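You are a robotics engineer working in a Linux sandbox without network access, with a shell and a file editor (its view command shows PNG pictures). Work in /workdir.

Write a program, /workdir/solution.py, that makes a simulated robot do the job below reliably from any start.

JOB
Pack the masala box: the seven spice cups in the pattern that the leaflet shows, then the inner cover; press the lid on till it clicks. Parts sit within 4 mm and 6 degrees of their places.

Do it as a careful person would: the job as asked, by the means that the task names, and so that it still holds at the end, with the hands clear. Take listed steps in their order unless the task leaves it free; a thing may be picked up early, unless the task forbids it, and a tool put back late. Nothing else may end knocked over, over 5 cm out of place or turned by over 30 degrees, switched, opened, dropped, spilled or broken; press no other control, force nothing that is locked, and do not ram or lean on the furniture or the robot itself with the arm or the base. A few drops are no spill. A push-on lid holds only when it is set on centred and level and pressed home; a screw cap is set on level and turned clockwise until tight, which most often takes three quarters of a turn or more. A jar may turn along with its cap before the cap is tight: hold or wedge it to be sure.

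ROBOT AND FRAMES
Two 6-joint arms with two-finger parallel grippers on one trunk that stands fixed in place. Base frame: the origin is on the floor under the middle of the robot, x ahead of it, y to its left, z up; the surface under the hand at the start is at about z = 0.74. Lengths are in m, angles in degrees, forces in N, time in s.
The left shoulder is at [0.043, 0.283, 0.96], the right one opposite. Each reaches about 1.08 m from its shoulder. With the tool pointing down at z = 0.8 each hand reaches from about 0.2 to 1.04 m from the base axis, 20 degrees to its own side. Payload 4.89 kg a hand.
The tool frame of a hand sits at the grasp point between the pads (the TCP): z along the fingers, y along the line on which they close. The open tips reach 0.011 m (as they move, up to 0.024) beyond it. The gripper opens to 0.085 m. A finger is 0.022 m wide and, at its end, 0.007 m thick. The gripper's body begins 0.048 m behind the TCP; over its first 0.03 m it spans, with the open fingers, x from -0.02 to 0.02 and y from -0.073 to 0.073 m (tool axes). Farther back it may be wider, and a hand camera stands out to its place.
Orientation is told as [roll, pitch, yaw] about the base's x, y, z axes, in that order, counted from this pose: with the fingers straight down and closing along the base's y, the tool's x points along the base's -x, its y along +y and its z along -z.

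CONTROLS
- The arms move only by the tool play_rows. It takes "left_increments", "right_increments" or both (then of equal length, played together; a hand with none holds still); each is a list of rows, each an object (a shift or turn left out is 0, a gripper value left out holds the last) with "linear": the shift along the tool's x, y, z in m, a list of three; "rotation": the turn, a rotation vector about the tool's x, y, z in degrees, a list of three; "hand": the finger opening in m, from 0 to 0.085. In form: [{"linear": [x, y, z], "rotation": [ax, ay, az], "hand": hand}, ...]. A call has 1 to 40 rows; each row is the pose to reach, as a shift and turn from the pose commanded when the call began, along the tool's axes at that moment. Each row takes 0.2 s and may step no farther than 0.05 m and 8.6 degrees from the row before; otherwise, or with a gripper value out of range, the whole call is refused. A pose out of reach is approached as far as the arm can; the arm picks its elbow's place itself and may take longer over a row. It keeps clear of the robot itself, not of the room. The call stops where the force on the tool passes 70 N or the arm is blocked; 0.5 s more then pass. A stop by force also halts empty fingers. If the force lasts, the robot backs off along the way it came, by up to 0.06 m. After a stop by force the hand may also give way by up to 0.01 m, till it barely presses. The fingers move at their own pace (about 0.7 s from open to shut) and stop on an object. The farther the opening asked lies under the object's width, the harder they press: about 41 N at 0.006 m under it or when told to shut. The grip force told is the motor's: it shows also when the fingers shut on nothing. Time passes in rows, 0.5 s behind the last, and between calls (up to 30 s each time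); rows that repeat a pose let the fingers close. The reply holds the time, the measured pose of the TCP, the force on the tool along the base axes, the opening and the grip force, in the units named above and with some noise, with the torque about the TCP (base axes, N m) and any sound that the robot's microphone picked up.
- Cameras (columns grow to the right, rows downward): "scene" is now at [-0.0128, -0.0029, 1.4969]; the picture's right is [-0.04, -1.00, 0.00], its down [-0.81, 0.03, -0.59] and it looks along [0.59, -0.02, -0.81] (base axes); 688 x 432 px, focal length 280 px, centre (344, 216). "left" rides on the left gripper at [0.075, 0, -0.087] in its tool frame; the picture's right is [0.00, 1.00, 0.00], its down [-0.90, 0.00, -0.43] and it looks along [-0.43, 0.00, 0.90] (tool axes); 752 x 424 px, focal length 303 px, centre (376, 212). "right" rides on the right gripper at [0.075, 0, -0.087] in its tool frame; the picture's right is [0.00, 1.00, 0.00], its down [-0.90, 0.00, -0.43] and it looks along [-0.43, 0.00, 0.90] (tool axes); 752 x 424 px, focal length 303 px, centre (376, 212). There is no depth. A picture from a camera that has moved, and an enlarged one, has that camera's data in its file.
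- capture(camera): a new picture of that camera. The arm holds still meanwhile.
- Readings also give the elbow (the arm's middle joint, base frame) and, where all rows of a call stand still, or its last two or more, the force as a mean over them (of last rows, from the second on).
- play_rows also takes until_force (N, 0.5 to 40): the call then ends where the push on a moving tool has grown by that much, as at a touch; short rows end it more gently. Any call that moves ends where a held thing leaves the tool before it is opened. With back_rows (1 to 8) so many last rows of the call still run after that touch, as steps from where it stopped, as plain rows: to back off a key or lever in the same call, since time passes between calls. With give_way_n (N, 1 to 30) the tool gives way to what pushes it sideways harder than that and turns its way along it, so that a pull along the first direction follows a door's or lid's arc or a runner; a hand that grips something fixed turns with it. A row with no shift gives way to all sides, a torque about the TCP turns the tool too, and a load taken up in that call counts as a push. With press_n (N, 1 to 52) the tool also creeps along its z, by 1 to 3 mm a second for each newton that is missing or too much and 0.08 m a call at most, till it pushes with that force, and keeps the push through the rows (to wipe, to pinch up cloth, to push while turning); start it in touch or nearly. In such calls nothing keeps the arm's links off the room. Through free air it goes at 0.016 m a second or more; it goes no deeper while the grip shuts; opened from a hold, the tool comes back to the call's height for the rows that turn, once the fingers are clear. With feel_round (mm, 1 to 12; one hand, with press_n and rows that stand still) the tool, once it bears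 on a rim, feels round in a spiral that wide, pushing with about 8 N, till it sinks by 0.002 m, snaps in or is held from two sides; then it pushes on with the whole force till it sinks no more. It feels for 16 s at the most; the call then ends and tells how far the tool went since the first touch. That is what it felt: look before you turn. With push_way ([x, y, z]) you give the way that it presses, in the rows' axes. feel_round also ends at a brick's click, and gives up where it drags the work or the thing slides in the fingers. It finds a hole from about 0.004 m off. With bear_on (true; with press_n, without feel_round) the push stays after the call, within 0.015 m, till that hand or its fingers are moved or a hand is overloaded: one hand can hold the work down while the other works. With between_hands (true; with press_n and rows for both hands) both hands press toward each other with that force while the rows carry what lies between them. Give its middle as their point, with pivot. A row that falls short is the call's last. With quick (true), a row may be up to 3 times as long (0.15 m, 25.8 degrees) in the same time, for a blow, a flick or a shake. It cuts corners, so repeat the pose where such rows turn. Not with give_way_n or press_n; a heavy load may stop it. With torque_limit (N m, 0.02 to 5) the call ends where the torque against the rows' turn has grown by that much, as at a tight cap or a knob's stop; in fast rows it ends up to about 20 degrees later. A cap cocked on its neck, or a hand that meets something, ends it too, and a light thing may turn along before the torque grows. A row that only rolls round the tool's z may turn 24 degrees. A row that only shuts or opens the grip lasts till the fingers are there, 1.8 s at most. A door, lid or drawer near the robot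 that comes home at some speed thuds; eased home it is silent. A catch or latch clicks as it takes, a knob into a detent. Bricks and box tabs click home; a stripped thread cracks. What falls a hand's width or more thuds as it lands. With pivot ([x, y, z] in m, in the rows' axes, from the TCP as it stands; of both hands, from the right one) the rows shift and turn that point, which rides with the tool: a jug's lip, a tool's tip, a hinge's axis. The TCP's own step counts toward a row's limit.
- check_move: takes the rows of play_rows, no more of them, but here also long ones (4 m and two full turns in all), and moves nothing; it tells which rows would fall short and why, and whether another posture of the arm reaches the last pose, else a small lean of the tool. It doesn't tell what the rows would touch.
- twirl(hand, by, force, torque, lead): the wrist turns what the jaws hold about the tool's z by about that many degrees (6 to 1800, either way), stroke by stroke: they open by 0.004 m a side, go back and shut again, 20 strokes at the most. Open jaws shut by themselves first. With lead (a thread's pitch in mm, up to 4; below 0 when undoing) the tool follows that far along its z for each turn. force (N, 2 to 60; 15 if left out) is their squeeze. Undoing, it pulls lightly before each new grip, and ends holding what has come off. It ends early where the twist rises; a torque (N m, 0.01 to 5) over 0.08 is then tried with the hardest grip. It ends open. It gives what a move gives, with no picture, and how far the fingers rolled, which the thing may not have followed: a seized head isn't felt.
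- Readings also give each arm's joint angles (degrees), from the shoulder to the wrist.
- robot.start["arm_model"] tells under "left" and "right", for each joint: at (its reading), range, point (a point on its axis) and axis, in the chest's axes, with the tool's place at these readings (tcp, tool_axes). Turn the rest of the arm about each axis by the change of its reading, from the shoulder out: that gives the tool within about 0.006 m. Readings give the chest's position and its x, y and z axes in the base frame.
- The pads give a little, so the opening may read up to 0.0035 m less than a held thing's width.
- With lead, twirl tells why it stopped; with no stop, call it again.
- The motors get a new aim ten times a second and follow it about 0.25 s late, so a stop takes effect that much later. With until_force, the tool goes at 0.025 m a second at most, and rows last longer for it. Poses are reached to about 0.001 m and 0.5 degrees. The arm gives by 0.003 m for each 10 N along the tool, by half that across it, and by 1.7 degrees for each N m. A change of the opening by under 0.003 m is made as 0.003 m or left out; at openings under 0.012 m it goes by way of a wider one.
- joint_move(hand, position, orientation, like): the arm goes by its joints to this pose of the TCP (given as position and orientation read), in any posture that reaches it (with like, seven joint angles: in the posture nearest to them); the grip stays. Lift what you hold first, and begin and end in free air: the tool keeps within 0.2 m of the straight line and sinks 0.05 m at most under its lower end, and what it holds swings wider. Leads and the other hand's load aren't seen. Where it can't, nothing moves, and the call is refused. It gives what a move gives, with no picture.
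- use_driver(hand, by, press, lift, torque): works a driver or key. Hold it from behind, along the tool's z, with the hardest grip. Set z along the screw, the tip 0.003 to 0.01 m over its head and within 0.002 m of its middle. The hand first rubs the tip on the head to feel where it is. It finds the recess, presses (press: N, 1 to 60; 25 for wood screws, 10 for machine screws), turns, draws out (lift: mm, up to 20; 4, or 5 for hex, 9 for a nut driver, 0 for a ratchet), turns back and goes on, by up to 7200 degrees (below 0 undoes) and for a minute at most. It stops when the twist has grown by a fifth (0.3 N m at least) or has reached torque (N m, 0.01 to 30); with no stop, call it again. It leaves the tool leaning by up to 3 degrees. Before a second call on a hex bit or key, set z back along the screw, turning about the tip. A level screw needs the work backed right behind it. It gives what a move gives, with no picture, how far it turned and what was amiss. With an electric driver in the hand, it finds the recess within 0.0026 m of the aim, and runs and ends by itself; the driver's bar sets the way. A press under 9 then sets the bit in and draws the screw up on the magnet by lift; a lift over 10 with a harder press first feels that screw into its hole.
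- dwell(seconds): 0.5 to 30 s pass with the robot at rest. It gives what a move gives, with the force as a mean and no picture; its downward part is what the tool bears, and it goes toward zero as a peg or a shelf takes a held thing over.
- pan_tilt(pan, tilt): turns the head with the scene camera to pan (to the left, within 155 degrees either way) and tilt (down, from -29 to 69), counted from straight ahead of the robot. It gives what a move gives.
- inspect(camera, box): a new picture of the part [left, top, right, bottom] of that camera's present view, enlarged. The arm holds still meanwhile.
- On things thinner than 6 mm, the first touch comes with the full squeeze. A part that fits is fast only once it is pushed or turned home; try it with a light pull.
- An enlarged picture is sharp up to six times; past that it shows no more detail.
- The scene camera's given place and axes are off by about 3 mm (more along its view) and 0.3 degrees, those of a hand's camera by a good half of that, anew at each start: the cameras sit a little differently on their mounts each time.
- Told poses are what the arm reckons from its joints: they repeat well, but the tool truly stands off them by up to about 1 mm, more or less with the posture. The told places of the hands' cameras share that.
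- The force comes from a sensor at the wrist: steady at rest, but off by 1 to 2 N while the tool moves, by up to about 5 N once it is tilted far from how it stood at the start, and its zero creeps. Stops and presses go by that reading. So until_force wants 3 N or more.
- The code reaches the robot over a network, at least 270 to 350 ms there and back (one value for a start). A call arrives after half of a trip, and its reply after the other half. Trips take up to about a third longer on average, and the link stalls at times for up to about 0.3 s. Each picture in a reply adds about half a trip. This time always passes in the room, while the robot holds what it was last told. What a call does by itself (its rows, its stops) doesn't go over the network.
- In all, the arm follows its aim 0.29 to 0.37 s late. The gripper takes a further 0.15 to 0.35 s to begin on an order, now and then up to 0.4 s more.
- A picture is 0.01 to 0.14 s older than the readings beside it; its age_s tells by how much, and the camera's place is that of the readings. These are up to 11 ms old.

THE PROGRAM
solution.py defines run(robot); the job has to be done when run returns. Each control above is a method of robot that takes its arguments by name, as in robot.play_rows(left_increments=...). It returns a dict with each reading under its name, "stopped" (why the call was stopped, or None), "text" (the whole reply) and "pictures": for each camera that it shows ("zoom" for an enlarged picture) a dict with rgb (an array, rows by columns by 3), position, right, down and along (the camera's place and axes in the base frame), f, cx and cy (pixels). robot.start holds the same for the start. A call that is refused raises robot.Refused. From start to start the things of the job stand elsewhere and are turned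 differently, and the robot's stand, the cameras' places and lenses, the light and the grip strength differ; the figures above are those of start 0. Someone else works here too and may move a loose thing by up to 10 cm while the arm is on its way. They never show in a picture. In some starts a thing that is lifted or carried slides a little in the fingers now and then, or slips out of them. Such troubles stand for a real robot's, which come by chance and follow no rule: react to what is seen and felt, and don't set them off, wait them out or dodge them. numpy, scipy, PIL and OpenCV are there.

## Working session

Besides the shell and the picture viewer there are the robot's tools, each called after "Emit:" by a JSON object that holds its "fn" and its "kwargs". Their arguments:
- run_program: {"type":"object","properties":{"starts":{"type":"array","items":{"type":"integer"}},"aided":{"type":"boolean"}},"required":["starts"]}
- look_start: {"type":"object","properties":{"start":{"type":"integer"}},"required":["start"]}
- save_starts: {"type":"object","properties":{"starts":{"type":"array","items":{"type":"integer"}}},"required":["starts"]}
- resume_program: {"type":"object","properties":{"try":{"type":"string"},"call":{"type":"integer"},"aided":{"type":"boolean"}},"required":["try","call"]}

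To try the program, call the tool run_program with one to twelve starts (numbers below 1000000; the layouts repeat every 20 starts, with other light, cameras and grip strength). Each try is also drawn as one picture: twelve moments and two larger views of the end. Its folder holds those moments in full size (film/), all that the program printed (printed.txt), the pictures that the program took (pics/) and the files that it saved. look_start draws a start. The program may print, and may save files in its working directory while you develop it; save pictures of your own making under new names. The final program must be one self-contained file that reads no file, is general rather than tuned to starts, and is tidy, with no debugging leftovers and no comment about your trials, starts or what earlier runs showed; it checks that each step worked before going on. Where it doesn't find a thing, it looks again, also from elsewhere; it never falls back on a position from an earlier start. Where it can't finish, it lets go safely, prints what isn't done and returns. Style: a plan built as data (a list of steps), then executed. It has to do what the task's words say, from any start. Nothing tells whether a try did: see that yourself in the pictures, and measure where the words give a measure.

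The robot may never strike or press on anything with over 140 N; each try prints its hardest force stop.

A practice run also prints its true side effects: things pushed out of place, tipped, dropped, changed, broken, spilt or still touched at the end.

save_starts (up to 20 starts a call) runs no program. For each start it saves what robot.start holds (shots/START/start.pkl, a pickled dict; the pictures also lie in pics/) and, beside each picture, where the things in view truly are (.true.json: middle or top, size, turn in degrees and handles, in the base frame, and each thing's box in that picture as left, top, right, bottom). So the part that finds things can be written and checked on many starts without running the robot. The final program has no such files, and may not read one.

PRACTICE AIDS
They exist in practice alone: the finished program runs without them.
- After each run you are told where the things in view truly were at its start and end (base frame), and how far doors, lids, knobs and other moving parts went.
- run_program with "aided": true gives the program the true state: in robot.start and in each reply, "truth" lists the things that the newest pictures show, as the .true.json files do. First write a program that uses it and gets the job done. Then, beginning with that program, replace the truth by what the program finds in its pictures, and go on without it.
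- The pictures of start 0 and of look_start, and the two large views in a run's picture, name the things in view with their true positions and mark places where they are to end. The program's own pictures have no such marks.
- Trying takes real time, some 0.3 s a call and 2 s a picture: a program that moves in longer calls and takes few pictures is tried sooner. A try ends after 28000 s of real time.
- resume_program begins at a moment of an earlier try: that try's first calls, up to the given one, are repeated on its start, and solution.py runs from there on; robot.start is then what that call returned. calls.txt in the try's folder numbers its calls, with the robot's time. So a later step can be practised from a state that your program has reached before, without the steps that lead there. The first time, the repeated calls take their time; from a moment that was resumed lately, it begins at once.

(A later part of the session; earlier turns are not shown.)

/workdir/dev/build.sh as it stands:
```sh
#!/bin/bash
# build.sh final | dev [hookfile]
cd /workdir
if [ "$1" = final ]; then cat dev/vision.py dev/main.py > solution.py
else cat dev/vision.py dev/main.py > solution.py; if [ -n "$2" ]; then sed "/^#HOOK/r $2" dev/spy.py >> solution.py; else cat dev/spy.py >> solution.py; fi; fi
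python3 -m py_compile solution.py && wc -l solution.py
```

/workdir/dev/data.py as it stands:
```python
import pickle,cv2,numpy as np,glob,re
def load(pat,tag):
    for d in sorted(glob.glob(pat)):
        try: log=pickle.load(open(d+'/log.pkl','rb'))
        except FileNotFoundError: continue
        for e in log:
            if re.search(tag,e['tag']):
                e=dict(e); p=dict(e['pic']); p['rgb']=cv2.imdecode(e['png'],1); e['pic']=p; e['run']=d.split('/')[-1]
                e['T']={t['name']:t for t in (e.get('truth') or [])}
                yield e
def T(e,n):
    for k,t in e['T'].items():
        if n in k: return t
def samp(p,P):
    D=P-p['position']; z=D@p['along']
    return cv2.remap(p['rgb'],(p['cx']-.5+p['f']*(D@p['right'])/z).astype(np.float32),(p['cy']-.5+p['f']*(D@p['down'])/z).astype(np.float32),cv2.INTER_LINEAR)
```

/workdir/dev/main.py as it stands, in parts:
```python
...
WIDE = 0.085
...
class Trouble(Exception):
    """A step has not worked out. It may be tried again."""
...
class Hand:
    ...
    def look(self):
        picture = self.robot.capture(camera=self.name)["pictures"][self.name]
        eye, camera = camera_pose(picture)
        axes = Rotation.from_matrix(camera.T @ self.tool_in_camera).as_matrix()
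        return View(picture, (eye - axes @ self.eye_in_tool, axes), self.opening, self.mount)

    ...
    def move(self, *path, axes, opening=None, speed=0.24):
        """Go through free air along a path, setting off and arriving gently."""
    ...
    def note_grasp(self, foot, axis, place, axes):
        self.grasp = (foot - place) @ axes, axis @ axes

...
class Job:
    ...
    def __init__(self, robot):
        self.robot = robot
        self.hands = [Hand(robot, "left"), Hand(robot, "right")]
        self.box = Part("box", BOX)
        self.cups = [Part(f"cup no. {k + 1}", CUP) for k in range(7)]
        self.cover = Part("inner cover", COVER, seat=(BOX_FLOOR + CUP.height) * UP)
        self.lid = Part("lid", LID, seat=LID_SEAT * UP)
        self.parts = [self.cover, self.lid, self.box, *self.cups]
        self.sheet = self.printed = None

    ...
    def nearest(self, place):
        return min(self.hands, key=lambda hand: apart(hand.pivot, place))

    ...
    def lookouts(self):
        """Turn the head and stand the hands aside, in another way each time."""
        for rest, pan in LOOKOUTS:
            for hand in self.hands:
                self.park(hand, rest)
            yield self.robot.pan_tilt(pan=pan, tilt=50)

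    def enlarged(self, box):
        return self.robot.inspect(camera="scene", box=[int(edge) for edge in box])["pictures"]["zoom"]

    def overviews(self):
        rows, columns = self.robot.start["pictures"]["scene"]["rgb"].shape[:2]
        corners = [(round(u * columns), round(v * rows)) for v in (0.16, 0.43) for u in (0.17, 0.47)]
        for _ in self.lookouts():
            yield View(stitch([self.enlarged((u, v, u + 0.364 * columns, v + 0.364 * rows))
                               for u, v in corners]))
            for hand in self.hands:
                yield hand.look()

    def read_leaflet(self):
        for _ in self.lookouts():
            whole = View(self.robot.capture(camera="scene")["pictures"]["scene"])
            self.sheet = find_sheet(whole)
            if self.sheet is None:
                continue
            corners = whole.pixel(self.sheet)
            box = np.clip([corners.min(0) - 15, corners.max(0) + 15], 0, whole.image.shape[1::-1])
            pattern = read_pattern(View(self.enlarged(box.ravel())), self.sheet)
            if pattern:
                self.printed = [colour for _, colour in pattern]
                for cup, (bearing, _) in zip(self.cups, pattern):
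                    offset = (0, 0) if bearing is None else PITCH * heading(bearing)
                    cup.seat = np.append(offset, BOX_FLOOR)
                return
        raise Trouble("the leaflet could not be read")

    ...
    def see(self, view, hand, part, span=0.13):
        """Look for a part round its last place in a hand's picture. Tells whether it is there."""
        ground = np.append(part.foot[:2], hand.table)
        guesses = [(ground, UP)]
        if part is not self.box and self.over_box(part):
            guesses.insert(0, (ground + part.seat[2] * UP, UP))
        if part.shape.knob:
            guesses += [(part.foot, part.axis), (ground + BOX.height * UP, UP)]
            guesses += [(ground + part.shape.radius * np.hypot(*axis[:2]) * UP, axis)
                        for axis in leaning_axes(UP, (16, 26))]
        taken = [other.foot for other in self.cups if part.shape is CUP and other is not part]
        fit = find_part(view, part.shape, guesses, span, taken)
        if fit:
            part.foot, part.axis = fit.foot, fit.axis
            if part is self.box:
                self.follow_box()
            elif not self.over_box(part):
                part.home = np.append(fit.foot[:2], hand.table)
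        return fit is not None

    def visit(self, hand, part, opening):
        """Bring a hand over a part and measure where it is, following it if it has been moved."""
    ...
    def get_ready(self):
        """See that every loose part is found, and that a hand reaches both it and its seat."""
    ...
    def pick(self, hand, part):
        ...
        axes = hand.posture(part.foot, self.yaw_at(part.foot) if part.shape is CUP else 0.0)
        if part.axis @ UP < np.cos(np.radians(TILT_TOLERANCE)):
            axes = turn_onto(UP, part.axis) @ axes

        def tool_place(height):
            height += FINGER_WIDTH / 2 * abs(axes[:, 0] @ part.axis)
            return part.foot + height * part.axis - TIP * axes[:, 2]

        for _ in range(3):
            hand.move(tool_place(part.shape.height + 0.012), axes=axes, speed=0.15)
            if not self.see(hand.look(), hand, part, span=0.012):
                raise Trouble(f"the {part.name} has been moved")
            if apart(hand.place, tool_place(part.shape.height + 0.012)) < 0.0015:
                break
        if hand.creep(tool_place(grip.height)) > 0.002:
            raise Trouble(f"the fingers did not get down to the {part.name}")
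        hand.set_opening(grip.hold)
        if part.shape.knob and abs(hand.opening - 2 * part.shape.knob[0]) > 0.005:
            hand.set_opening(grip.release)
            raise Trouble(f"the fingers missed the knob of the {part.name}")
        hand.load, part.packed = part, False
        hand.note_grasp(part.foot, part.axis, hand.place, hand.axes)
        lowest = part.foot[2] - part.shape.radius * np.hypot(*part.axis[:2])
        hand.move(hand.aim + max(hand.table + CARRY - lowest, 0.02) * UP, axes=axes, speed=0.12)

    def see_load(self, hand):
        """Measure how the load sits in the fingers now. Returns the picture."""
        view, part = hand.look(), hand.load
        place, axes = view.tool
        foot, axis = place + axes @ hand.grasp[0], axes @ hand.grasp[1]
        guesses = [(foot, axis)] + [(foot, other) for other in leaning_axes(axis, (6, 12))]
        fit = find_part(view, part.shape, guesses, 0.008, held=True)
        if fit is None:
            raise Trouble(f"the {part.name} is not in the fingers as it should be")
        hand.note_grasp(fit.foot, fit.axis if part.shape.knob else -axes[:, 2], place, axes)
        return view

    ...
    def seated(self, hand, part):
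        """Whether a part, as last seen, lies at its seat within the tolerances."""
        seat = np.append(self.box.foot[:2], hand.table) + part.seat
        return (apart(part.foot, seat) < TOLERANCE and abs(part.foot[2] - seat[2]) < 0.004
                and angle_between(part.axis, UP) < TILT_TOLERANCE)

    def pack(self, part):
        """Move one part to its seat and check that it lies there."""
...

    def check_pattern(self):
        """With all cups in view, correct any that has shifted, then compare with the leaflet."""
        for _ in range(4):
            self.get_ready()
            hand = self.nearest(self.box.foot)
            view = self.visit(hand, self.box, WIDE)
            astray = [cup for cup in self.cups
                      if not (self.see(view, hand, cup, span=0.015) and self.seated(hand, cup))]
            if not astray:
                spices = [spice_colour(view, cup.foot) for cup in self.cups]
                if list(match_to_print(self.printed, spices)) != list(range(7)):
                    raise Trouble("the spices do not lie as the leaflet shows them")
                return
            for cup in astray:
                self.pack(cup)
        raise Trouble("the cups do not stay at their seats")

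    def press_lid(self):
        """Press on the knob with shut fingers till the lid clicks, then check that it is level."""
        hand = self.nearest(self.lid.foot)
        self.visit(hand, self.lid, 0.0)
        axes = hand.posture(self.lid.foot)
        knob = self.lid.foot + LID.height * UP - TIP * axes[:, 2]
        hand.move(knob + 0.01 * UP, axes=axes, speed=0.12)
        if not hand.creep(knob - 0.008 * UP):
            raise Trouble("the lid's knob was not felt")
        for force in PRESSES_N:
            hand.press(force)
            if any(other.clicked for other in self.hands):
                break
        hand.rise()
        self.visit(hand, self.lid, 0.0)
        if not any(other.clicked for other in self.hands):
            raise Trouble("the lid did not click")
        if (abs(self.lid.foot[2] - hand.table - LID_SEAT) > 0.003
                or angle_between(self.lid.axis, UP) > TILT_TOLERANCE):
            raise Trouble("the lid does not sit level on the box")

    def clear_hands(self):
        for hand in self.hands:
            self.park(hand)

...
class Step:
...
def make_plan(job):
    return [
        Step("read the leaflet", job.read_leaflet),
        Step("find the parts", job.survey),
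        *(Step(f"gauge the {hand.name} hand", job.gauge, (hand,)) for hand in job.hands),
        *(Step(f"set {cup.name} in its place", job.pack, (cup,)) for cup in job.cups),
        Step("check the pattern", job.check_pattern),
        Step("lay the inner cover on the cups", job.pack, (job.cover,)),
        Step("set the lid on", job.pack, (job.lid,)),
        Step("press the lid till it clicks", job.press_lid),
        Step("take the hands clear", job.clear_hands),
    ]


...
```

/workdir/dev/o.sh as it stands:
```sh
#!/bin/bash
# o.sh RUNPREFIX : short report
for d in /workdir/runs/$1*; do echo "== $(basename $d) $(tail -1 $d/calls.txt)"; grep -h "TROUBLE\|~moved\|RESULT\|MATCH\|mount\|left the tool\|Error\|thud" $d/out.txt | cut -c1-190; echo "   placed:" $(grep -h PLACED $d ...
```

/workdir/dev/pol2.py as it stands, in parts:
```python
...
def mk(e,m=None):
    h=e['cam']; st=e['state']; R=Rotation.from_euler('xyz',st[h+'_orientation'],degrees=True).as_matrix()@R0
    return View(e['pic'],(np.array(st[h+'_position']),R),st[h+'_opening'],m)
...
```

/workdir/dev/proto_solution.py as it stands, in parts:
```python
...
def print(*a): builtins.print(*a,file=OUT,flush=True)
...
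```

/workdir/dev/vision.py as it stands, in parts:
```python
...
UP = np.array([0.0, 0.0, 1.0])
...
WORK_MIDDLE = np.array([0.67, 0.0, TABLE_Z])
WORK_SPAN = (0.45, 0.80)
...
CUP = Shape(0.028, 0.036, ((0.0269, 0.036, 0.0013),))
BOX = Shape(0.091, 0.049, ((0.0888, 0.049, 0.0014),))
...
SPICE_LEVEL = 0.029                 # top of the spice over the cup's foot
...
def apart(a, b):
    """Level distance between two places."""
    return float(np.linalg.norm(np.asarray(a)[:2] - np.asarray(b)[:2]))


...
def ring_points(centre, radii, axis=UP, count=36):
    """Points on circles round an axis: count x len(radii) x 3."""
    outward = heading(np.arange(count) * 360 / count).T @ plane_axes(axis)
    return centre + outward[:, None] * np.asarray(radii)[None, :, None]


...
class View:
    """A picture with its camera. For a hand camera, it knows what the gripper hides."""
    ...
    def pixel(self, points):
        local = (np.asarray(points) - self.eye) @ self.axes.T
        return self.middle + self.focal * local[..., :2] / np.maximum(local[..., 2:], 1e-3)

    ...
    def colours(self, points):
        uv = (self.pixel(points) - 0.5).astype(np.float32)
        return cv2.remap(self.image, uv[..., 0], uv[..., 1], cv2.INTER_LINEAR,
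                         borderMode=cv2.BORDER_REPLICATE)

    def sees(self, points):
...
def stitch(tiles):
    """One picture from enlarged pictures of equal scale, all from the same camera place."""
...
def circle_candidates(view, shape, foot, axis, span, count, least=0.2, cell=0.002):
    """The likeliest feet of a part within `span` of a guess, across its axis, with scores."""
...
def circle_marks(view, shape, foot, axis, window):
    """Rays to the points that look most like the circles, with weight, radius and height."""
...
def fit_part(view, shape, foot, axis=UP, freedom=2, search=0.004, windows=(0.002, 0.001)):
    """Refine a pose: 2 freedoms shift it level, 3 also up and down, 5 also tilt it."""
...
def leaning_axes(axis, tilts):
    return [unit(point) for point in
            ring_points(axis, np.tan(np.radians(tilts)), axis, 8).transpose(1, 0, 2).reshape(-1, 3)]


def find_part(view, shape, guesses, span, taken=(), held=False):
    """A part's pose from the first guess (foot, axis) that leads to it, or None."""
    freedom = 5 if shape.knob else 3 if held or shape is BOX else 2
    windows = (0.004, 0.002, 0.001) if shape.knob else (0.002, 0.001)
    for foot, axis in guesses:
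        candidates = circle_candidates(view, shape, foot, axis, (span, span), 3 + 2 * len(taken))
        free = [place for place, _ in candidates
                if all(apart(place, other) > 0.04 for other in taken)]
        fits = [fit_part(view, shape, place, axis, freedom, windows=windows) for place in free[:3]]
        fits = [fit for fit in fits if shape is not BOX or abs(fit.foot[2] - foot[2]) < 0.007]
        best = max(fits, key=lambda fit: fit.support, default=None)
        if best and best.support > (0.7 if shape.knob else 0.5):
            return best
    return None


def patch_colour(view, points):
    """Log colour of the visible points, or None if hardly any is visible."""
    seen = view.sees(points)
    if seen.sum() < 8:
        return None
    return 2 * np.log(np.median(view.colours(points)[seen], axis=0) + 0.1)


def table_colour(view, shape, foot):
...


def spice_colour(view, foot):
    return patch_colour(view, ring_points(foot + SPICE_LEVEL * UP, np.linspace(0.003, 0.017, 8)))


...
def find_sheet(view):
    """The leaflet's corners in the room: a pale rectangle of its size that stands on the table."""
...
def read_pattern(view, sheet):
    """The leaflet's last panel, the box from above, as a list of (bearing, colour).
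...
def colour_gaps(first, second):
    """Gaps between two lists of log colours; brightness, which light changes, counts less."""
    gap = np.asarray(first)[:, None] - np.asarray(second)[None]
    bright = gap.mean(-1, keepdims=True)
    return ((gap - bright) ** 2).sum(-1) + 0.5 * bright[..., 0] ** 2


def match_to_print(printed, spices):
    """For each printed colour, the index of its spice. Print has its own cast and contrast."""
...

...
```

View /workdir/view/a.png

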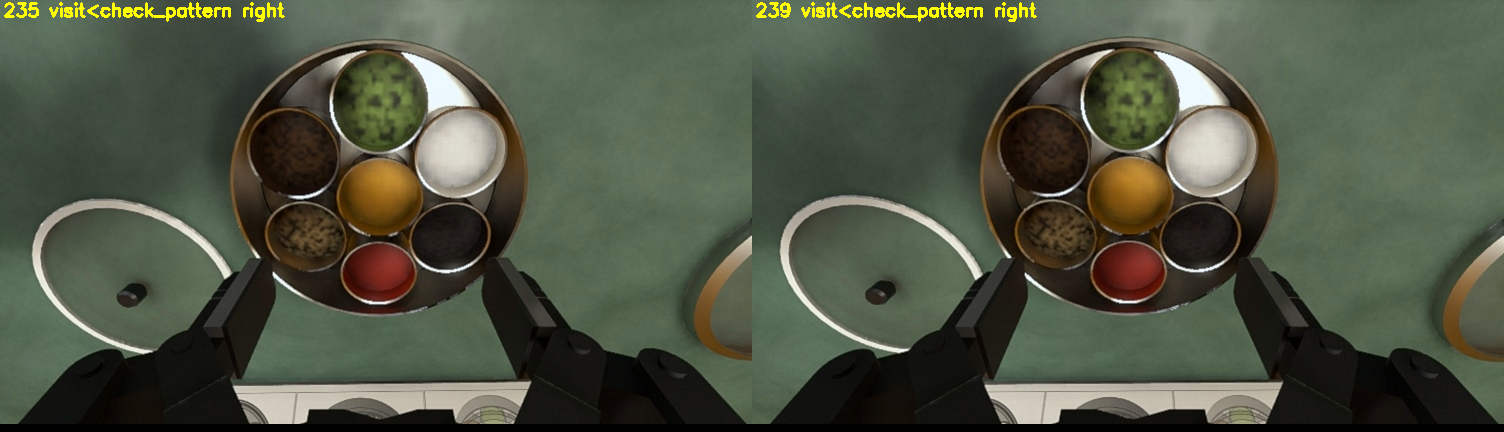

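```bash
cd /workdir && cat > dev/pol3.py <<'E'
import sys; sys.path.insert(0,'dev')
from pol2 import *
L=[];P2=[]
for e in load('runs/014_start0','^(37|54|103|105|116|122|140|150) '):
    v=mk(e,e['mounts'][e['cam']][0]); t=min([t for n,t in e['T'].items() if 'cup' in n],key=lambda t:apart(t['centre'],v.tool[0]))
    c=np.array(t['centre'])-0.018*UP; f=fit_part(v,CUP,c,freedom=2); f3=fit_part(v,CUP,c,freedom=3)
    print(e['tag'],t['name'],'2dof',np.round((f.foot-c)@v.tool[1]*1e3,1),round(f.support,2),'3dof',np.round((f3.foot-c)@v.tool[1]*1e3,1),round(f3.support,2),'true in tool',np.round((c-v.tool[0])@v.tool[1]*1e3,1))
    P=ring_points(f.foot+0.036*UP,0.0269+np.arange(-0.005,0.005,0.0001),count=720).transpose(1,0,2)
    im=(v.colours(P)**1.3*255).astype(np.uint8); im[50,::12]=(0,255,255)
    mk_,_=circle_marks(v,CUP,f.foot,UP,0.001)
    for r in mk_:
        p=v.eye+r[:3]*(f.foot[2]+0.036-v.eye[2])/r[2]-f.foot; a=np.degrees(np.arctan2(p[1],p[0]))%360
        cv2.circle(im,(int(a*2),int(round((np.hypot(*p[:2])-0.0219)/0.0001))),1,(255,0,255),-1)
    L.append(np.pad(im,((0,4),(0,6),(0,0)),constant_values=255))
    P2.append(cv2.resize((v.image[130:330,255:497]**1.3*255).astype(np.uint8),(363,300),interpolation=cv2.INTER_CUBIC))
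cv2.imwrite('view/a.png',np.vstack([np.hstack(L[i:i+2]) for i in range(0,len(L)-1,2)]+[np.hstack(P2[:4]),np.hstack(P2[4:8])])[:,:,::-1])
E
python3 dev/pol3.py
```

```text
37 see_load<line_up<set_in<pack coriander seed cup 2dof [ 0.4 -1.5 -0. ] 0.48 3dof [-1.4 -0.4  2.4] 0.63 true in tool [ 0.1 -0.5 53.7]
54 see_load<line_up<set_in<pack cumin cup 2dof [-1.6  1.1 -0. ] 0.6 3dof [-2.5  0.3  1.7] 0.65 true in tool [ 0.6 -0.4 54. ]
103 see_load<line_up<set_in<pack mustard seed cup 2dof [-0.1 -1.  -0. ] 0.58 3dof [-0.8 -1.2  1.3] 0.61 true in tool [-0.6  0.  53.8]
105 see_load<line_up<set_in<pack mustard seed cup 2dof [-0.1 -0.5 -0. ] 0.61 3dof [-0.6 -0.4  1. ] 0.56 true in tool [-1.1 -0.6 54.2]
116 pick<pack mustard seed cup 2dof [-1.4  1.6 -0. ] 0.48 3dof [-3.3  0.6  2.8] 0.8 true in tool [ 0.7 -0.1 72.2]
122 see_load<line_up<set_in<pack mustard seed cup 2dof [-2.5  1.8  0. ] 0.47 3dof [-3.9  0.5  1.5] 0.72 true in tool [ 1.5 -0.7 54.8]
140 see_load<line_up<set_in<pack mustard seed cup 2dof [-1.6  1.8 -0. ] 0.47 3dof [-4.4  0.5  5.1] 0.7 true in tool [ 1.  -0.1 54.2]
150 pick<pack mustard seed cup 2dof [-2.3  1.2 -0. ] 0.48 3dof [-3.6  0.7  2. ] 0.76 true in tool [ 1.  -0.1 72.5]
```

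View /workdir/view/a.png

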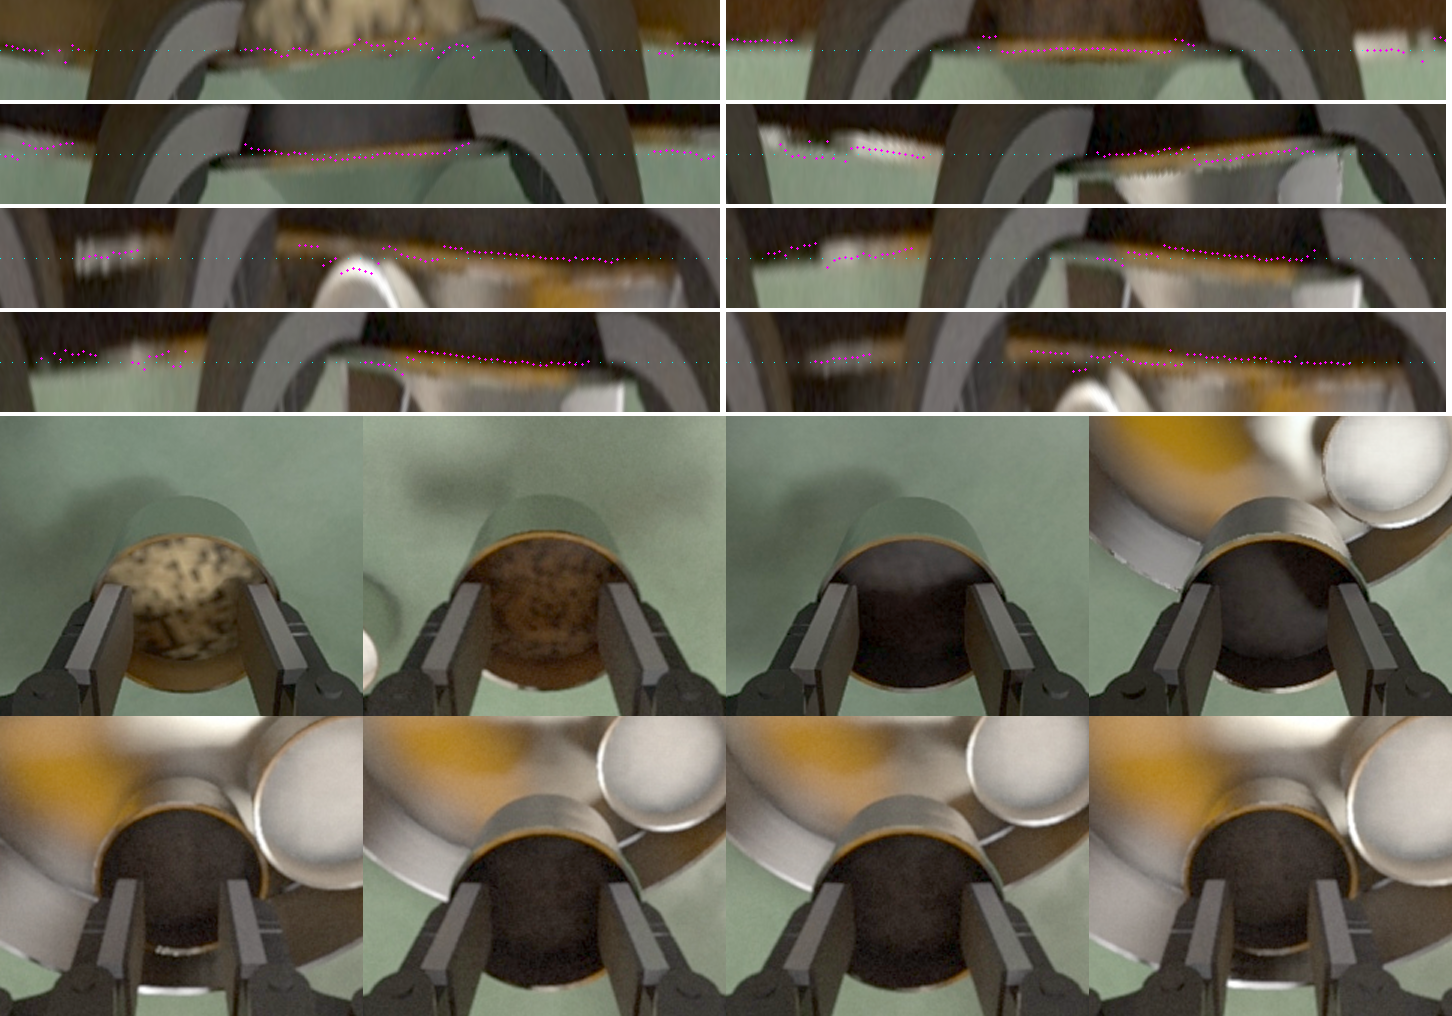

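```bash
cd /workdir && cat > dev/t7.py <<'E'
import sys; sys.path.insert(0,'dev')
from pol2 import *
import vision, itertools, json
ORDER=['coriander','cumin','cardamom','salt','mustard','chilli','turmeric']
cases=[]
def grab(v,f):
    p=ring_points(f+SPICE_LEVEL*UP,np.linspace(0.003,0.017,8)); return v.colours(p)[v.sees(p)]
for run in sys.argv[1:]:
  for d in sorted(glob.glob('runs/'+run)):
    E=list(load(d,'.')); TT={}
    tiles=[e for e in E if e['tag']=='tile' or 'overviews' in e['tag'] and e['cam']=='scene'][:4]
    if len(tiles)<4: continue
    v=View(stitch([e['pic'] for e in tiles]))
    for e in tiles: TT.update(e['T'])
    sh=find_sheet(v); pat=read_pattern(v,sh) if sh is not None else None
    if not pat: print('nopat',d); continue
    pr=[c for _,c in pat]
    C=circle_candidates(v,CUP,WORK_MIDDLE,UP,WORK_SPAN,12)
    feet=[min((c for c,s in C[:8]),key=lambda c:apart(c,[t for k,t in TT.items() if n in k][0]['centre'])) for n in ORDER]
    cases.append(('scene',d,pr,[grab(v,f) for f in feet],[table_colour(v,CUP,f) for f in feet]))
    for e in [e for e in E if re.search('box before inner|visit<check_pattern',e['tag'])][-1:]:
        v=mk(e,e['mounts'][e['cam']][0] if 'mounts' in e else None)
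        feet=[np.array(T(e,n)['centre'])-0.018*UP for n in ORDER]
        cases.append(('hand',d,pr,[grab(v,f) for f in feet],[0]*7))
st=lambda c:(np.array(c)-np.mean(c,0))/(np.array(c)-np.mean(c,0)).std()
PERMS=np.array(list(itertools.permutations(range(7))))
for q,w in itertools.product((50,75,90),(0.5,0.25,0.12,0.06,0.03)):
    out={}
    for kind,d,pr,pix,tab in cases:
        col=[2*np.log(np.percentile(p,q,axis=0)+0.1)-t for p,t in zip(pix,tab)]
        gap=st(pr)[:,None]-st(col)[None]; b=gap.mean(-1,keepdims=True); G=((gap-b)**2).sum(-1)+w*b[...,0]**2
        cost=G[np.arange(7),PERMS].sum(1); k=1+np.argmin(cost[1:])
        out.setdefault(kind,[]).append((round((cost[k]-cost[0])/cost[0],2),round(cost[k]-cost[0],2),''.join(str(i) for i in range(7) if PERMS[k][i]!=i)))
    print(q,w,{k:sorted(v)[:2] for k,v in out.items()})
E
python3 dev/t7.py '008*' '014*' | sed 's/np.float[0-9]*//g'
```

```text
nopat runs/008_start10
50 0.5 {'scene': [((1.92), (0.99), '02'), ((2.13), (0.92), '02')], 'hand': [((-0.45), (-2.15), '01456'), ((-0.12), (-0.14), '02')]}
50 0.25 {'scene': [((1.97), (0.76), '02'), ((2.28), (0.74), '02')], 'hand': [((-0.44), (-2.01), '01456'), ((0.18), (0.13), '02')]}
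50 0.12 {'scene': [((1.94), (0.54), '01'), ((1.95), (0.62), '01')], 'hand': [((-0.45), (-1.96), '0156'), ((0.36), (0.2), '01')]}
50 0.06 {'scene': [((1.22), (0.32), '01'), ((1.23), (0.35), '01')], 'hand': [((-0.45), (-1.94), '0156'), ((0.26), (0.12), '01')]}
50 0.03 {'scene': [((0.81), (0.2), '01'), ((0.81), (0.22), '01')], 'hand': [((-0.46), (-1.95), '01456'), ((0.19), (0.08), '01')]}
75 0.5 {'scene': [((3.12), (1.12), '02'), ((3.15), (1.02), '02')], 'hand': [((-0.45), (-2.12), '0156'), ((-0.05), (-0.05), '02')]}
75 0.25 {'scene': [((2.84), (0.83), '02'), ((2.93), (0.72), '02')], 'hand': [((-0.45), (-2.0), '0156'), ((0.27), (0.19), '02')]}
75 0.12 {'scene': [((2.63), (0.67), '02'), ((2.65), (0.6), '01')], 'hand': [((-0.45), (-1.94), '0156'), ((0.37), (0.2), '01')]}
75 0.06 {'scene': [((1.61), (0.39), '01'), ((1.62), (0.35), '01')], 'hand': [((-0.45), (-1.91), '0156'), ((0.27), (0.12), '01')]}
75 0.03 {'scene': [((1.03), (0.24), '01'), ((1.07), (0.23), '01')], 'hand': [((-0.45), (-1.89), '0156'), ((0.19), (0.08), '01')]}
90 0.5 {'scene': [((3.68), (1.07), '02'), ((3.72), (1.13), '02')], 'hand': [((-0.5), (-2.67), '0156'), ((-0.01), (-0.01), '02')]}
90 0.25 {'scene': [((3.22), (0.82), '02'), ((3.34), (0.8), '02')], 'hand': [((-0.51), (-2.53), '0156'), ((0.33), (0.22), '02')]}
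90 0.12 {'scene': [((2.87), (0.66), '02'), ((3.05), (0.65), '01')], 'hand': [((-0.52), (-2.47), '0156'), ((0.39), (0.21), '01')]}
90 0.06 {'scene': [((1.86), (0.37), '01'), ((1.86), (0.41), '01')], 'hand': [((-0.52), (-2.43), '0156'), ((0.28), (0.12), '01')]}
90 0.03 {'scene': [((1.18), (0.25), '01'), ((1.21), (0.23), '01')], 'hand': [((-0.53), (-2.47), '01456'), ((0.2), (0.08), '01')]}
```

```bash
cd /workdir && python3 - <<'E'
import sys; sys.path.insert(0,'dev')
from data import *
L=[cv2.resize(e['pic']['rgb'],None,fx=0.66,fy=0.66,interpolation=cv2.INTER_AREA) for e in load('runs/008*','box before inner')]
cv2.imwrite('view/a.png',np.vstack([np.hstack(L[:3]),np.hstack(L[3:6])])[:,:,::-1])
E
```

```text
(no output)
```

View /workdir/view/a.png

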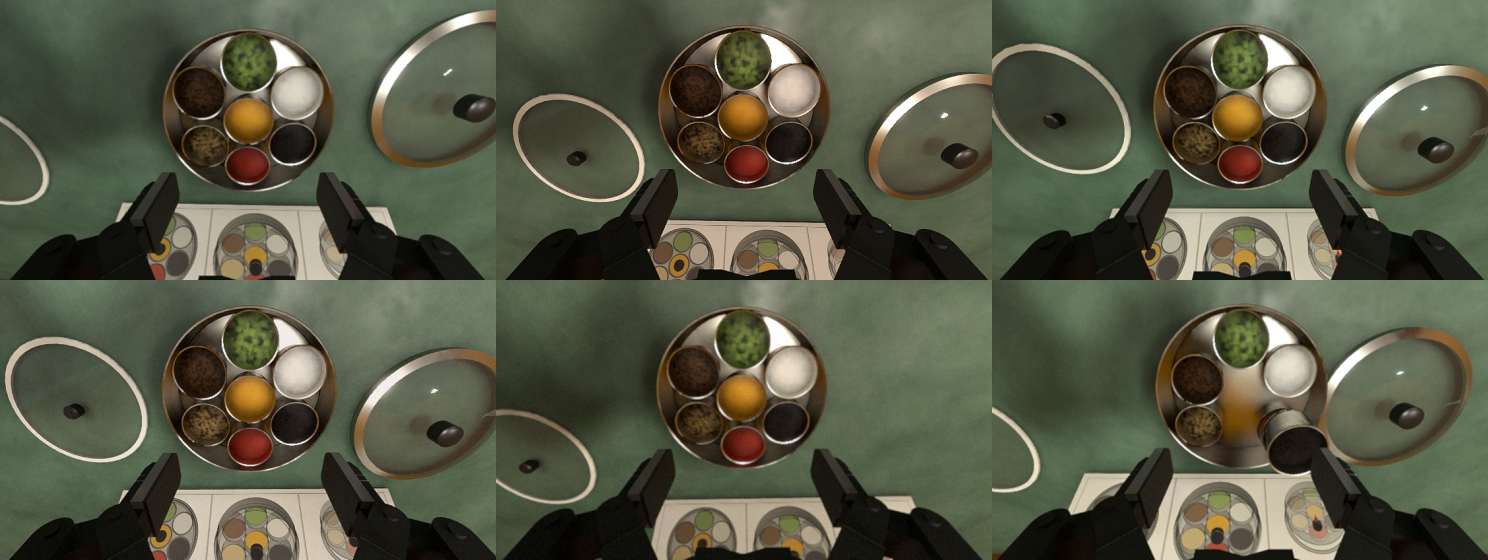

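```bash
cd /workdir && python3 - <<'E'
s=open('dev/vision.py').read()
s=s.replace('''    return 2 * np.log(np.median(view.colours(points)[seen], axis=0) + 0.1)''','''    return 2 * np.log(np.percentile(view.colours(points)[seen], share, axis=0) + 0.1)''')
s=s.replace('def patch_colour(view, points):','def patch_colour(view, points, share=50):')
s=s.replace('''    return patch_colour(view, ring_points(foot + SPICE_LEVEL * UP, np.linspace(0.003, 0.017, 8)))''','''    """Of the lit grains rather than the shade between them."""
    return patch_colour(view, ring_points(foot + SPICE_LEVEL * UP, np.linspace(0.003, 0.017, 8)), 75)''')
s=s.replace("+ 0.5 * bright[..., 0] ** 2","+ 0.3 * bright[..., 0] ** 2")
s=s.replace("best.support > (0.7 if shape.knob else 0.5)","best.support > (0.7 if shape.knob else 0.4 if held else 0.5)")
s=s.replace("taken=(), held=False):","taken=(), held=False):")
open('dev/vision.py','w').write(s)
s=open('dev/main.py').read()
s=s.replace('''        for _ in range(3):
            hand.move(tool_place(part.shape.height + 0.012), axes=axes, speed=0.15)
            if not self.see(hand.look(), hand, part, span=0.012):
                raise Trouble(f"the {part.name} has been moved")
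            if apart(hand.place, tool_place(part.shape.height + 0.012)) < 0.0015:
                break
''','''        hand.move(tool_place(part.shape.height + 0.012), axes=axes, speed=0.15)
        if not find_part(hand.look(), part.shape, [(part.foot, part.axis)], 0.004, held=True):
            raise Trouble(f"the {part.name} has been moved")
''')
s=s.replace('''        hand.note_grasp(part.foot, part.axis, hand.place, hand.axes)
''','''        centred = hand.aim + (part.foot[2] - hand.place[2]) * UP      # the grip draws it there
        hand.note_grasp(part.foot if part.shape.knob else centred, part.axis, hand.aim, axes)
''')
s=s.replace('''        guesses = [(foot, axis)] + [(foot, other) for other in leaning_axes(axis, (6, 12))]
        fit = find_part(view, part.shape, guesses, 0.008, held=True)
''','''        axes_to_try = [axis] + (leaning_axes(axis, (6, 12)) if part.shape.knob else [])
        fit = find_part(view, part.shape, [(foot, a) for a in axes_to_try], 0.008, held=True)
''')
s=s.replace('''        hand.note_grasp(fit.foot, fit.axis if part.shape.knob else -axes[:, 2], place, axes)
''','''        if part.shape.knob:
            hand.note_grasp(fit.foot, fit.axis, place, axes)
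''')
a=s.index("    def check_pattern(self):"); b=s.index("    def press_lid(self):")
s=s[:a]+'''    def check_places(self):
        """With all cups in view, set again any that has shifted."""
        for _ in range(4):
            self.get_ready()
            hand = self.nearest(self.box.foot)
            view = self.visit(hand, self.box, WIDE)
            astray = [cup for cup in self.cups
                      if not (self.see(view, hand, cup, span=0.015) and self.seated(hand, cup))]
            if not astray:
                return
            for cup in astray:
                self.pack(cup)
        raise Trouble("the cups do not stay at their seats")

    def check_spices(self):
        """Compare the packed spices with the leaflet, out of the hands' shade."""
        self.clear_hands()
        view = self.close_up(ring_points(self.box.foot, [0.14]))
        found = circle_candidates(view, BOX, self.box.foot, UP, (0.025, 0.025), 1, least=0.5)
        if not found:
            self.box.foot = None
            raise Trouble("the box is not where it was")
        spices = [spice_colour(view, found[0][0] + cup.seat) for cup in self.cups]
        if list(match_to_print(self.printed, spices)) != list(range(len(self.cups))):
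            raise Trouble("the spices do not lie as the leaflet shows them")

'''+s[b:]
s=s.replace('''        Step("check the pattern", job.check_pattern),
''','''        Step("check the cups' places", job.check_places),
        Step("check the pattern against the leaflet", job.check_spices),
''')
s=s.replace('''            whole = View(self.robot.capture(camera="scene")["pictures"]["scene"])
            self.sheet = find_sheet(whole)
            if self.sheet is None:
                continue
            corners = whole.pixel(self.sheet)
            box = np.clip([corners.min(0) - 15, corners.max(0) + 15], 0, whole.image.shape[1::-1])
            pattern = read_pattern(View(self.enlarged(box.ravel())), self.sheet)
            if pattern:
''','''            self.sheet = find_sheet(self.scene)
            pattern = self.sheet is not None and read_pattern(self.close_up(self.sheet), self.sheet)
            if pattern:
''')
s=s.replace('''            yield self.robot.pan_tilt(pan=pan, tilt=50)
''','''            self.robot.pan_tilt(pan=pan, tilt=50)
            self.scene = View(self.robot.capture(camera="scene")["pictures"]["scene"])
            yield
''')
s=s.replace('''    def overviews(self):
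        rows, columns = self.robot.start["pictures"]["scene"]["rgb"].shape[:2]
''','''    def close_up(self, points):
        pixels = self.scene.pixel(points).reshape(-1, 2)
        box = np.clip([pixels.min(0) - 10, pixels.max(0) + 10], 0, self.scene.image.shape[1::-1])
        return View(self.enlarged(box.ravel()))

    def overviews(self):
        rows, columns = self.scene.image.shape[:2]
''')
s=s.replace("self.sheet = self.printed = None","self.scene = self.sheet = self.printed = None")
open('dev/main.py','w').write(s)
E
dev/build.sh dev
```

```text
1118 solution.py
```

Emit:
{"fn": "run_program", "kwargs": {"starts": [0,1,10,4], "aided": true}}

```text
start 0: the program ran to its end; ended at 400 s after 191 calls; force stops 0; side effects: none; picture: runs/015_start0/film.png
truly, at the start (base frame, m): round masala box middle [0.599, -0.044, 0.764], turned -94.0 degrees; turmeric cup middle [0.383, -0.262, 0.758], turned -4.0 degrees; chilli powder cup middle [0.436, -0.119, 0.758], turned 132.0 degrees; mustard seed cup middle [0.67, -0.517, 0.758], turned -120.0 degrees; salt cup middle [0.433, 0.116, 0.758], turned -103.0 degrees; cardamom cup middle [0.5, -0.282, 0.758], turned -6.0 degrees; cumin cup middle [0.368, 0.222, 0.758], turned -54.0 degrees; coriander seed cup middle [0.791, -0.445, 0.758], turned -69.0 degrees; white-rimmed inner cover middle [0.699, -0.258, 0.749], turned -93.0 degrees; domed masala box lid middle [0.694, 0.331, 0.763], turned -70.0 degrees; masala box leaflet middle [0.924, -0.063, 0.873], turned -89.0 degrees
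truly, at the end (base frame, m): round masala box middle [0.599, -0.044, 0.764], turned -94.0 degrees; turmeric cup middle [0.599, -0.044, 0.762], turned -3.0 degrees; chilli powder cup middle [0.657, -0.044, 0.762], turned 132.0 degrees; mustard seed cup middle [0.628, 0.006, 0.762], turned -59.0 degrees; salt cup middle [0.57, 0.007, 0.762], turned -163.0 degrees; cardamom cup middle [0.54, -0.043, 0.762], turned -5.0 degrees; cumin cup middle [0.57, -0.093, 0.762], turned 5.0 degrees; coriander seed cup middle [0.628, -0.094, 0.762], turned -128.0 degrees; white-rimmed inner cover middle [0.6, -0.044, 0.789], turned -93.0 degrees; domed masala box lid middle [0.599, -0.044, 0.804], turned -70.0 degrees
The box is packed and its lid has clicked home.

start 1: the program ran to its end; ended at 427 s after 193 calls; force stops 0; side effects: none; picture: runs/015_start1/film.png
truly, at the start (base frame, m): round masala box middle [0.73, -0.09, 0.764], turned -90.0 degrees; turmeric cup middle [0.57, -0.059, 0.758], turned -37.0 degrees; chilli powder cup middle [0.583, 0.047, 0.758], turned -80.0 degrees; mustard seed cup middle [0.629, -0.361, 0.758], turned 103.0 degrees; salt cup middle [0.813, 0.295, 0.758], turned 57.0 degrees; cardamom cup middle [0.673, -0.517, 0.758], turned 165.0 degrees; cumin cup middle [0.692, 0.303, 0.758], turned 160.0 degrees; coriander seed cup middle [0.898, -0.5, 0.758], turned -40.0 degrees; white-rimmed inner cover middle [0.788, -0.344, 0.749], turned -92.0 degrees; domed masala box lid middle [0.8, 0.132, 0.763], turned -90.0 degrees
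truly, at the end (base frame, m): round masala box middle [0.73, -0.09, 0.764], turned -90.0 degrees; turmeric cup middle [0.73, -0.09, 0.762], turned -37.0 degrees; chilli powder cup middle [0.787, -0.089, 0.762], turned -81.0 degrees; mustard seed cup middle [0.759, -0.039, 0.762], turned 164.0 degrees; salt cup middle [0.701, -0.039, 0.762], turned -1.0 degrees; cardamom cup middle [0.671, -0.09, 0.762], turned 165.0 degrees; cumin cup middle [0.701, -0.14, 0.762], turned -141.0 degrees; coriander seed cup middle [0.758, -0.14, 0.762], turned -100.0 degrees; white-rimmed inner cover middle [0.731, -0.09, 0.789], turned -92.0 degrees; domed masala box lid middle [0.73, -0.09, 0.803], turned -89.0 degrees
The box is packed and its lid has clicked home.

start 10: the program ran to its end; ended at 373 s after 207 calls; force stops 0; side effects: none; picture: runs/015_start10/film.png
truly, at the start (base frame, m): round masala box middle [0.824, 0.005, 0.764], turned -85.0 degrees; turmeric cup middle [0.618, -0.031, 0.758], turned 50.0 degrees; chilli powder cup middle [0.642, 0.164, 0.758], turned 107.0 degrees; mustard seed cup middle [0.827, -0.178, 0.758], turned -75.0 degrees; salt cup middle [0.618, 0.329, 0.758], turned -126.0 degrees; cardamom cup middle [0.523, -0.228, 0.758], turned 122.0 degrees; cumin cup middle [0.592, 0.057, 0.758], turned 168.0 degrees; coriander seed cup middle [0.524, -0.087, 0.758], turned 78.0 degrees; white-rimmed inner cover middle [0.896, -0.375, 0.749], turned 92.0 degrees; domed masala box lid middle [0.808, 0.25, 0.763], turned -88.0 degrees
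truly, at the end (base frame, m): round masala box middle [0.766, -0.033, 0.764], turned -85.0 degrees; turmeric cup middle [0.618, -0.031, 0.758], turned 50.0 degrees; chilli powder cup middle [0.642, 0.164, 0.758], turned 107.0 degrees; mustard seed cup middle [0.827, -0.178, 0.758], turned -75.0 degrees; salt cup middle [0.737, 0.017, 0.762], turned 175.0 degrees; cardamom cup middle [0.708, -0.033, 0.762], turned 121.0 degrees; cumin cup middle [0.737, -0.084, 0.762], turned -132.0 degrees; coriander seed cup middle [0.796, -0.084, 0.762], turned 18.0 degrees; white-rimmed inner cover middle [0.896, -0.375, 0.749], turned 92.0 degrees; domed masala box lid middle [0.808, 0.25, 0.763], turned -88.0 degrees
set cup no. 4 in its place: the cup no. 4 does not lie at its seat
set cup no. 4 in its place: the cup no. 4 is not where it was
set cup no. 4 in its place: the cup no. 4 is not where it was
set cup no. 4 in its place: the cup no. 4 is not where it was
set cup no. 4 in its place: the cup no. 4 is not where it was
set cup no. 4 in its place: the cup no. 4 is not where it was
Not done: set cup no. 4 in its place; set cup no. 5 in its place; set cup no. 6 in its place; set cup no. 7 in its place; check the cups' places; check the pattern against the leaflet; lay the inner cover on the cups; set the lid on; press the lid till it clicks; take the hands clear

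start 4: the program ran to its end; ended at 417 s after 189 calls; force stops 0; side effects: none; picture: runs/015_start4/film.png
truly, at the start (base frame, m): round masala box middle [0.786, -0.084, 0.764], turned -88.0 degrees; turmeric cup middle [0.635, -0.338, 0.758], turned -173.0 degrees; chilli powder cup middle [0.564, -0.014, 0.758], turned -16.0 degrees; mustard seed cup middle [0.603, -0.237, 0.758], turned -25.0 degrees; salt cup middle [0.597, 0.33, 0.758], turned 125.0 degrees; cardamom cup middle [0.828, -0.228, 0.758], turned -89.0 degrees; cumin cup middle [0.687, 0.066, 0.758], turned -69.0 degrees; coriander seed cup middle [0.768, -0.518, 0.758], turned -38.0 degrees; white-rimmed inner cover middle [0.933, -0.447, 0.749], turned 0.0 degrees; domed masala box lid middle [0.864, 0.134, 0.763], turned -89.0 degrees
truly, at the end (base frame, m): round masala box middle [0.787, -0.084, 0.764], turned -88.0 degrees; turmeric cup middle [0.787, -0.084, 0.762], turned -173.0 degrees; chilli powder cup middle [0.844, -0.082, 0.762], turned -15.0 degrees; mustard seed cup middle [0.816, -0.033, 0.762], turned 35.0 degrees; salt cup middle [0.758, -0.033, 0.762], turned 65.0 degrees; cardamom cup middle [0.728, -0.084, 0.762], turned -89.0 degrees; cumin cup middle [0.758, -0.134, 0.762], turned -8.0 degrees; coriander seed cup middle [0.816, -0.134, 0.762], turned -96.0 degrees; white-rimmed inner cover middle [0.787, -0.083, 0.789], turned 0.0 degrees; domed masala box lid middle [0.786, -0.083, 0.804], turned -88.0 degrees
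The box is packed and its lid has clicked home.
```

```bash
cd /workdir && dev/o.sh 015
```

```text
== 015_start0 191 399.7 s play_rows
   MATCH [5 4 6 1 0 2 3] margin 0.78 2 0
   mount [ 0.4 -0.1 -1.2] 0.7402
   mount [ 1.4 -1.5 -1.9] 0.74
   MATCH [0 1 2 3 4 5 6] margin 0.79 2 0
RESULT chil 0.0/0 cori 0.2/0 cumi 1.2/0 card 1.4/0 salt 0.8/0 must 0.2/0 turm 0.0/0 whit 1.0/0 dome 0.0/0 [0.781, 0.827]
   placed: [-0.8 0. 0.3] [-0.3 1.1 0.6] [-1.1 0.3 -0.3] [-0.8 0.5 -0.1] [-0.7 -0.8 0.3] [-0.1 -0.3 0.3] [-0.2 -0.1 0. ]
== 015_start1 193 427.2 s play_rows
   MATCH [6 4 5 3 0 2 1] margin 0.77 2 0
   mount [ 1.8 -1.6 -2.1] 0.7401
   mount [-0.3  0.7  1.5] 0.7395
   MATCH [0 1 2 3 4 5 6] margin 0.85 2 0
RESULT chil 1.4/0 cori 1.0/0 cumi 0.2/0 card 1.0/0 salt 0.8/0 must 0.8/0 turm 0.0/0 whit 1.0/0 dome 0.0/0 [0.78, 0.826]
   placed: [-1. 0.7 0.4] [-0.7 0.4 0.5] [-0.9 0.4 -0.3] [-0. 0.4 -0.2] [-0.2 0.3 -0.1] [-1.2 0.8 0.1] [-0.3 0.3 0.2]
== 015_start10 207 373.1 s play_rows
   MATCH [5 4 6 3 1 2 0] margin 0.87 2 0
   ~moved round masala box [0.824, 0.005, 0.764] [0.766, -0.033, 0.764] -85.0 -85.0 0
   mount [0.1 0.5 0.4] 0.7403
   mount [ 1.4  0.1 -0.7] 0.7399
TROUBLE set cup no. 4 in its place the cup no. 4 does not lie at its seat
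TROUBLE set cup no. 4 in its place the cup no. 4 is not where it was
TROUBLE set cup no. 4 in its place the cup no. 4 is not where it was
TROUBLE set cup no. 4 in its place the cup no. 4 is not where it was
TROUBLE set cup no. 4 in its place the cup no. 4 is not where it was
TROUBLE set cup no. 4 in its place the cup no. 4 is not where it was
RESULT chil 268.2/0 cori 1.3/0 cumi 0.8/0 card 0.0/0 salt 0.2/0 must 197.8/0 turm 148.0/0 whit 365.9/0 dome 286.1/0 [0.74, 0.786]
   placed: [ 0.5 -1.1 -0.2] [-0.1 -0.3 0. ] [ 0.9 -0.3 -0.4]
== 015_start4 189 417.1 s play_rows
   MATCH [5 4 6 2 3 1 0] margin 0.77 2 0
   mount [1.7 1.2 1.2] 0.7401
   mount [-0.9 -1.1 -1.2] 0.7398
   MATCH [0 1 2 3 4 5 6] margin 0.79 2 0
RESULT chil 2.2/0 cori 0.2/0 cumi 0.2/0 card 1.0/0 salt 0.8/0 must 0.8/0 turm 0.0/0 whit 1.0/0 dome 1.4/0 [0.781, 0.827]
   placed: [0.5 0.2 0.2] [1. 0.5 0.4] [ 0.4 -0.1 -0.4] [ 0.3 -0. 0.1] [ 0.3 0.2 -0.1] [-0.4 1.5 0.1] [ 0.7 -0.3 0.2]
```

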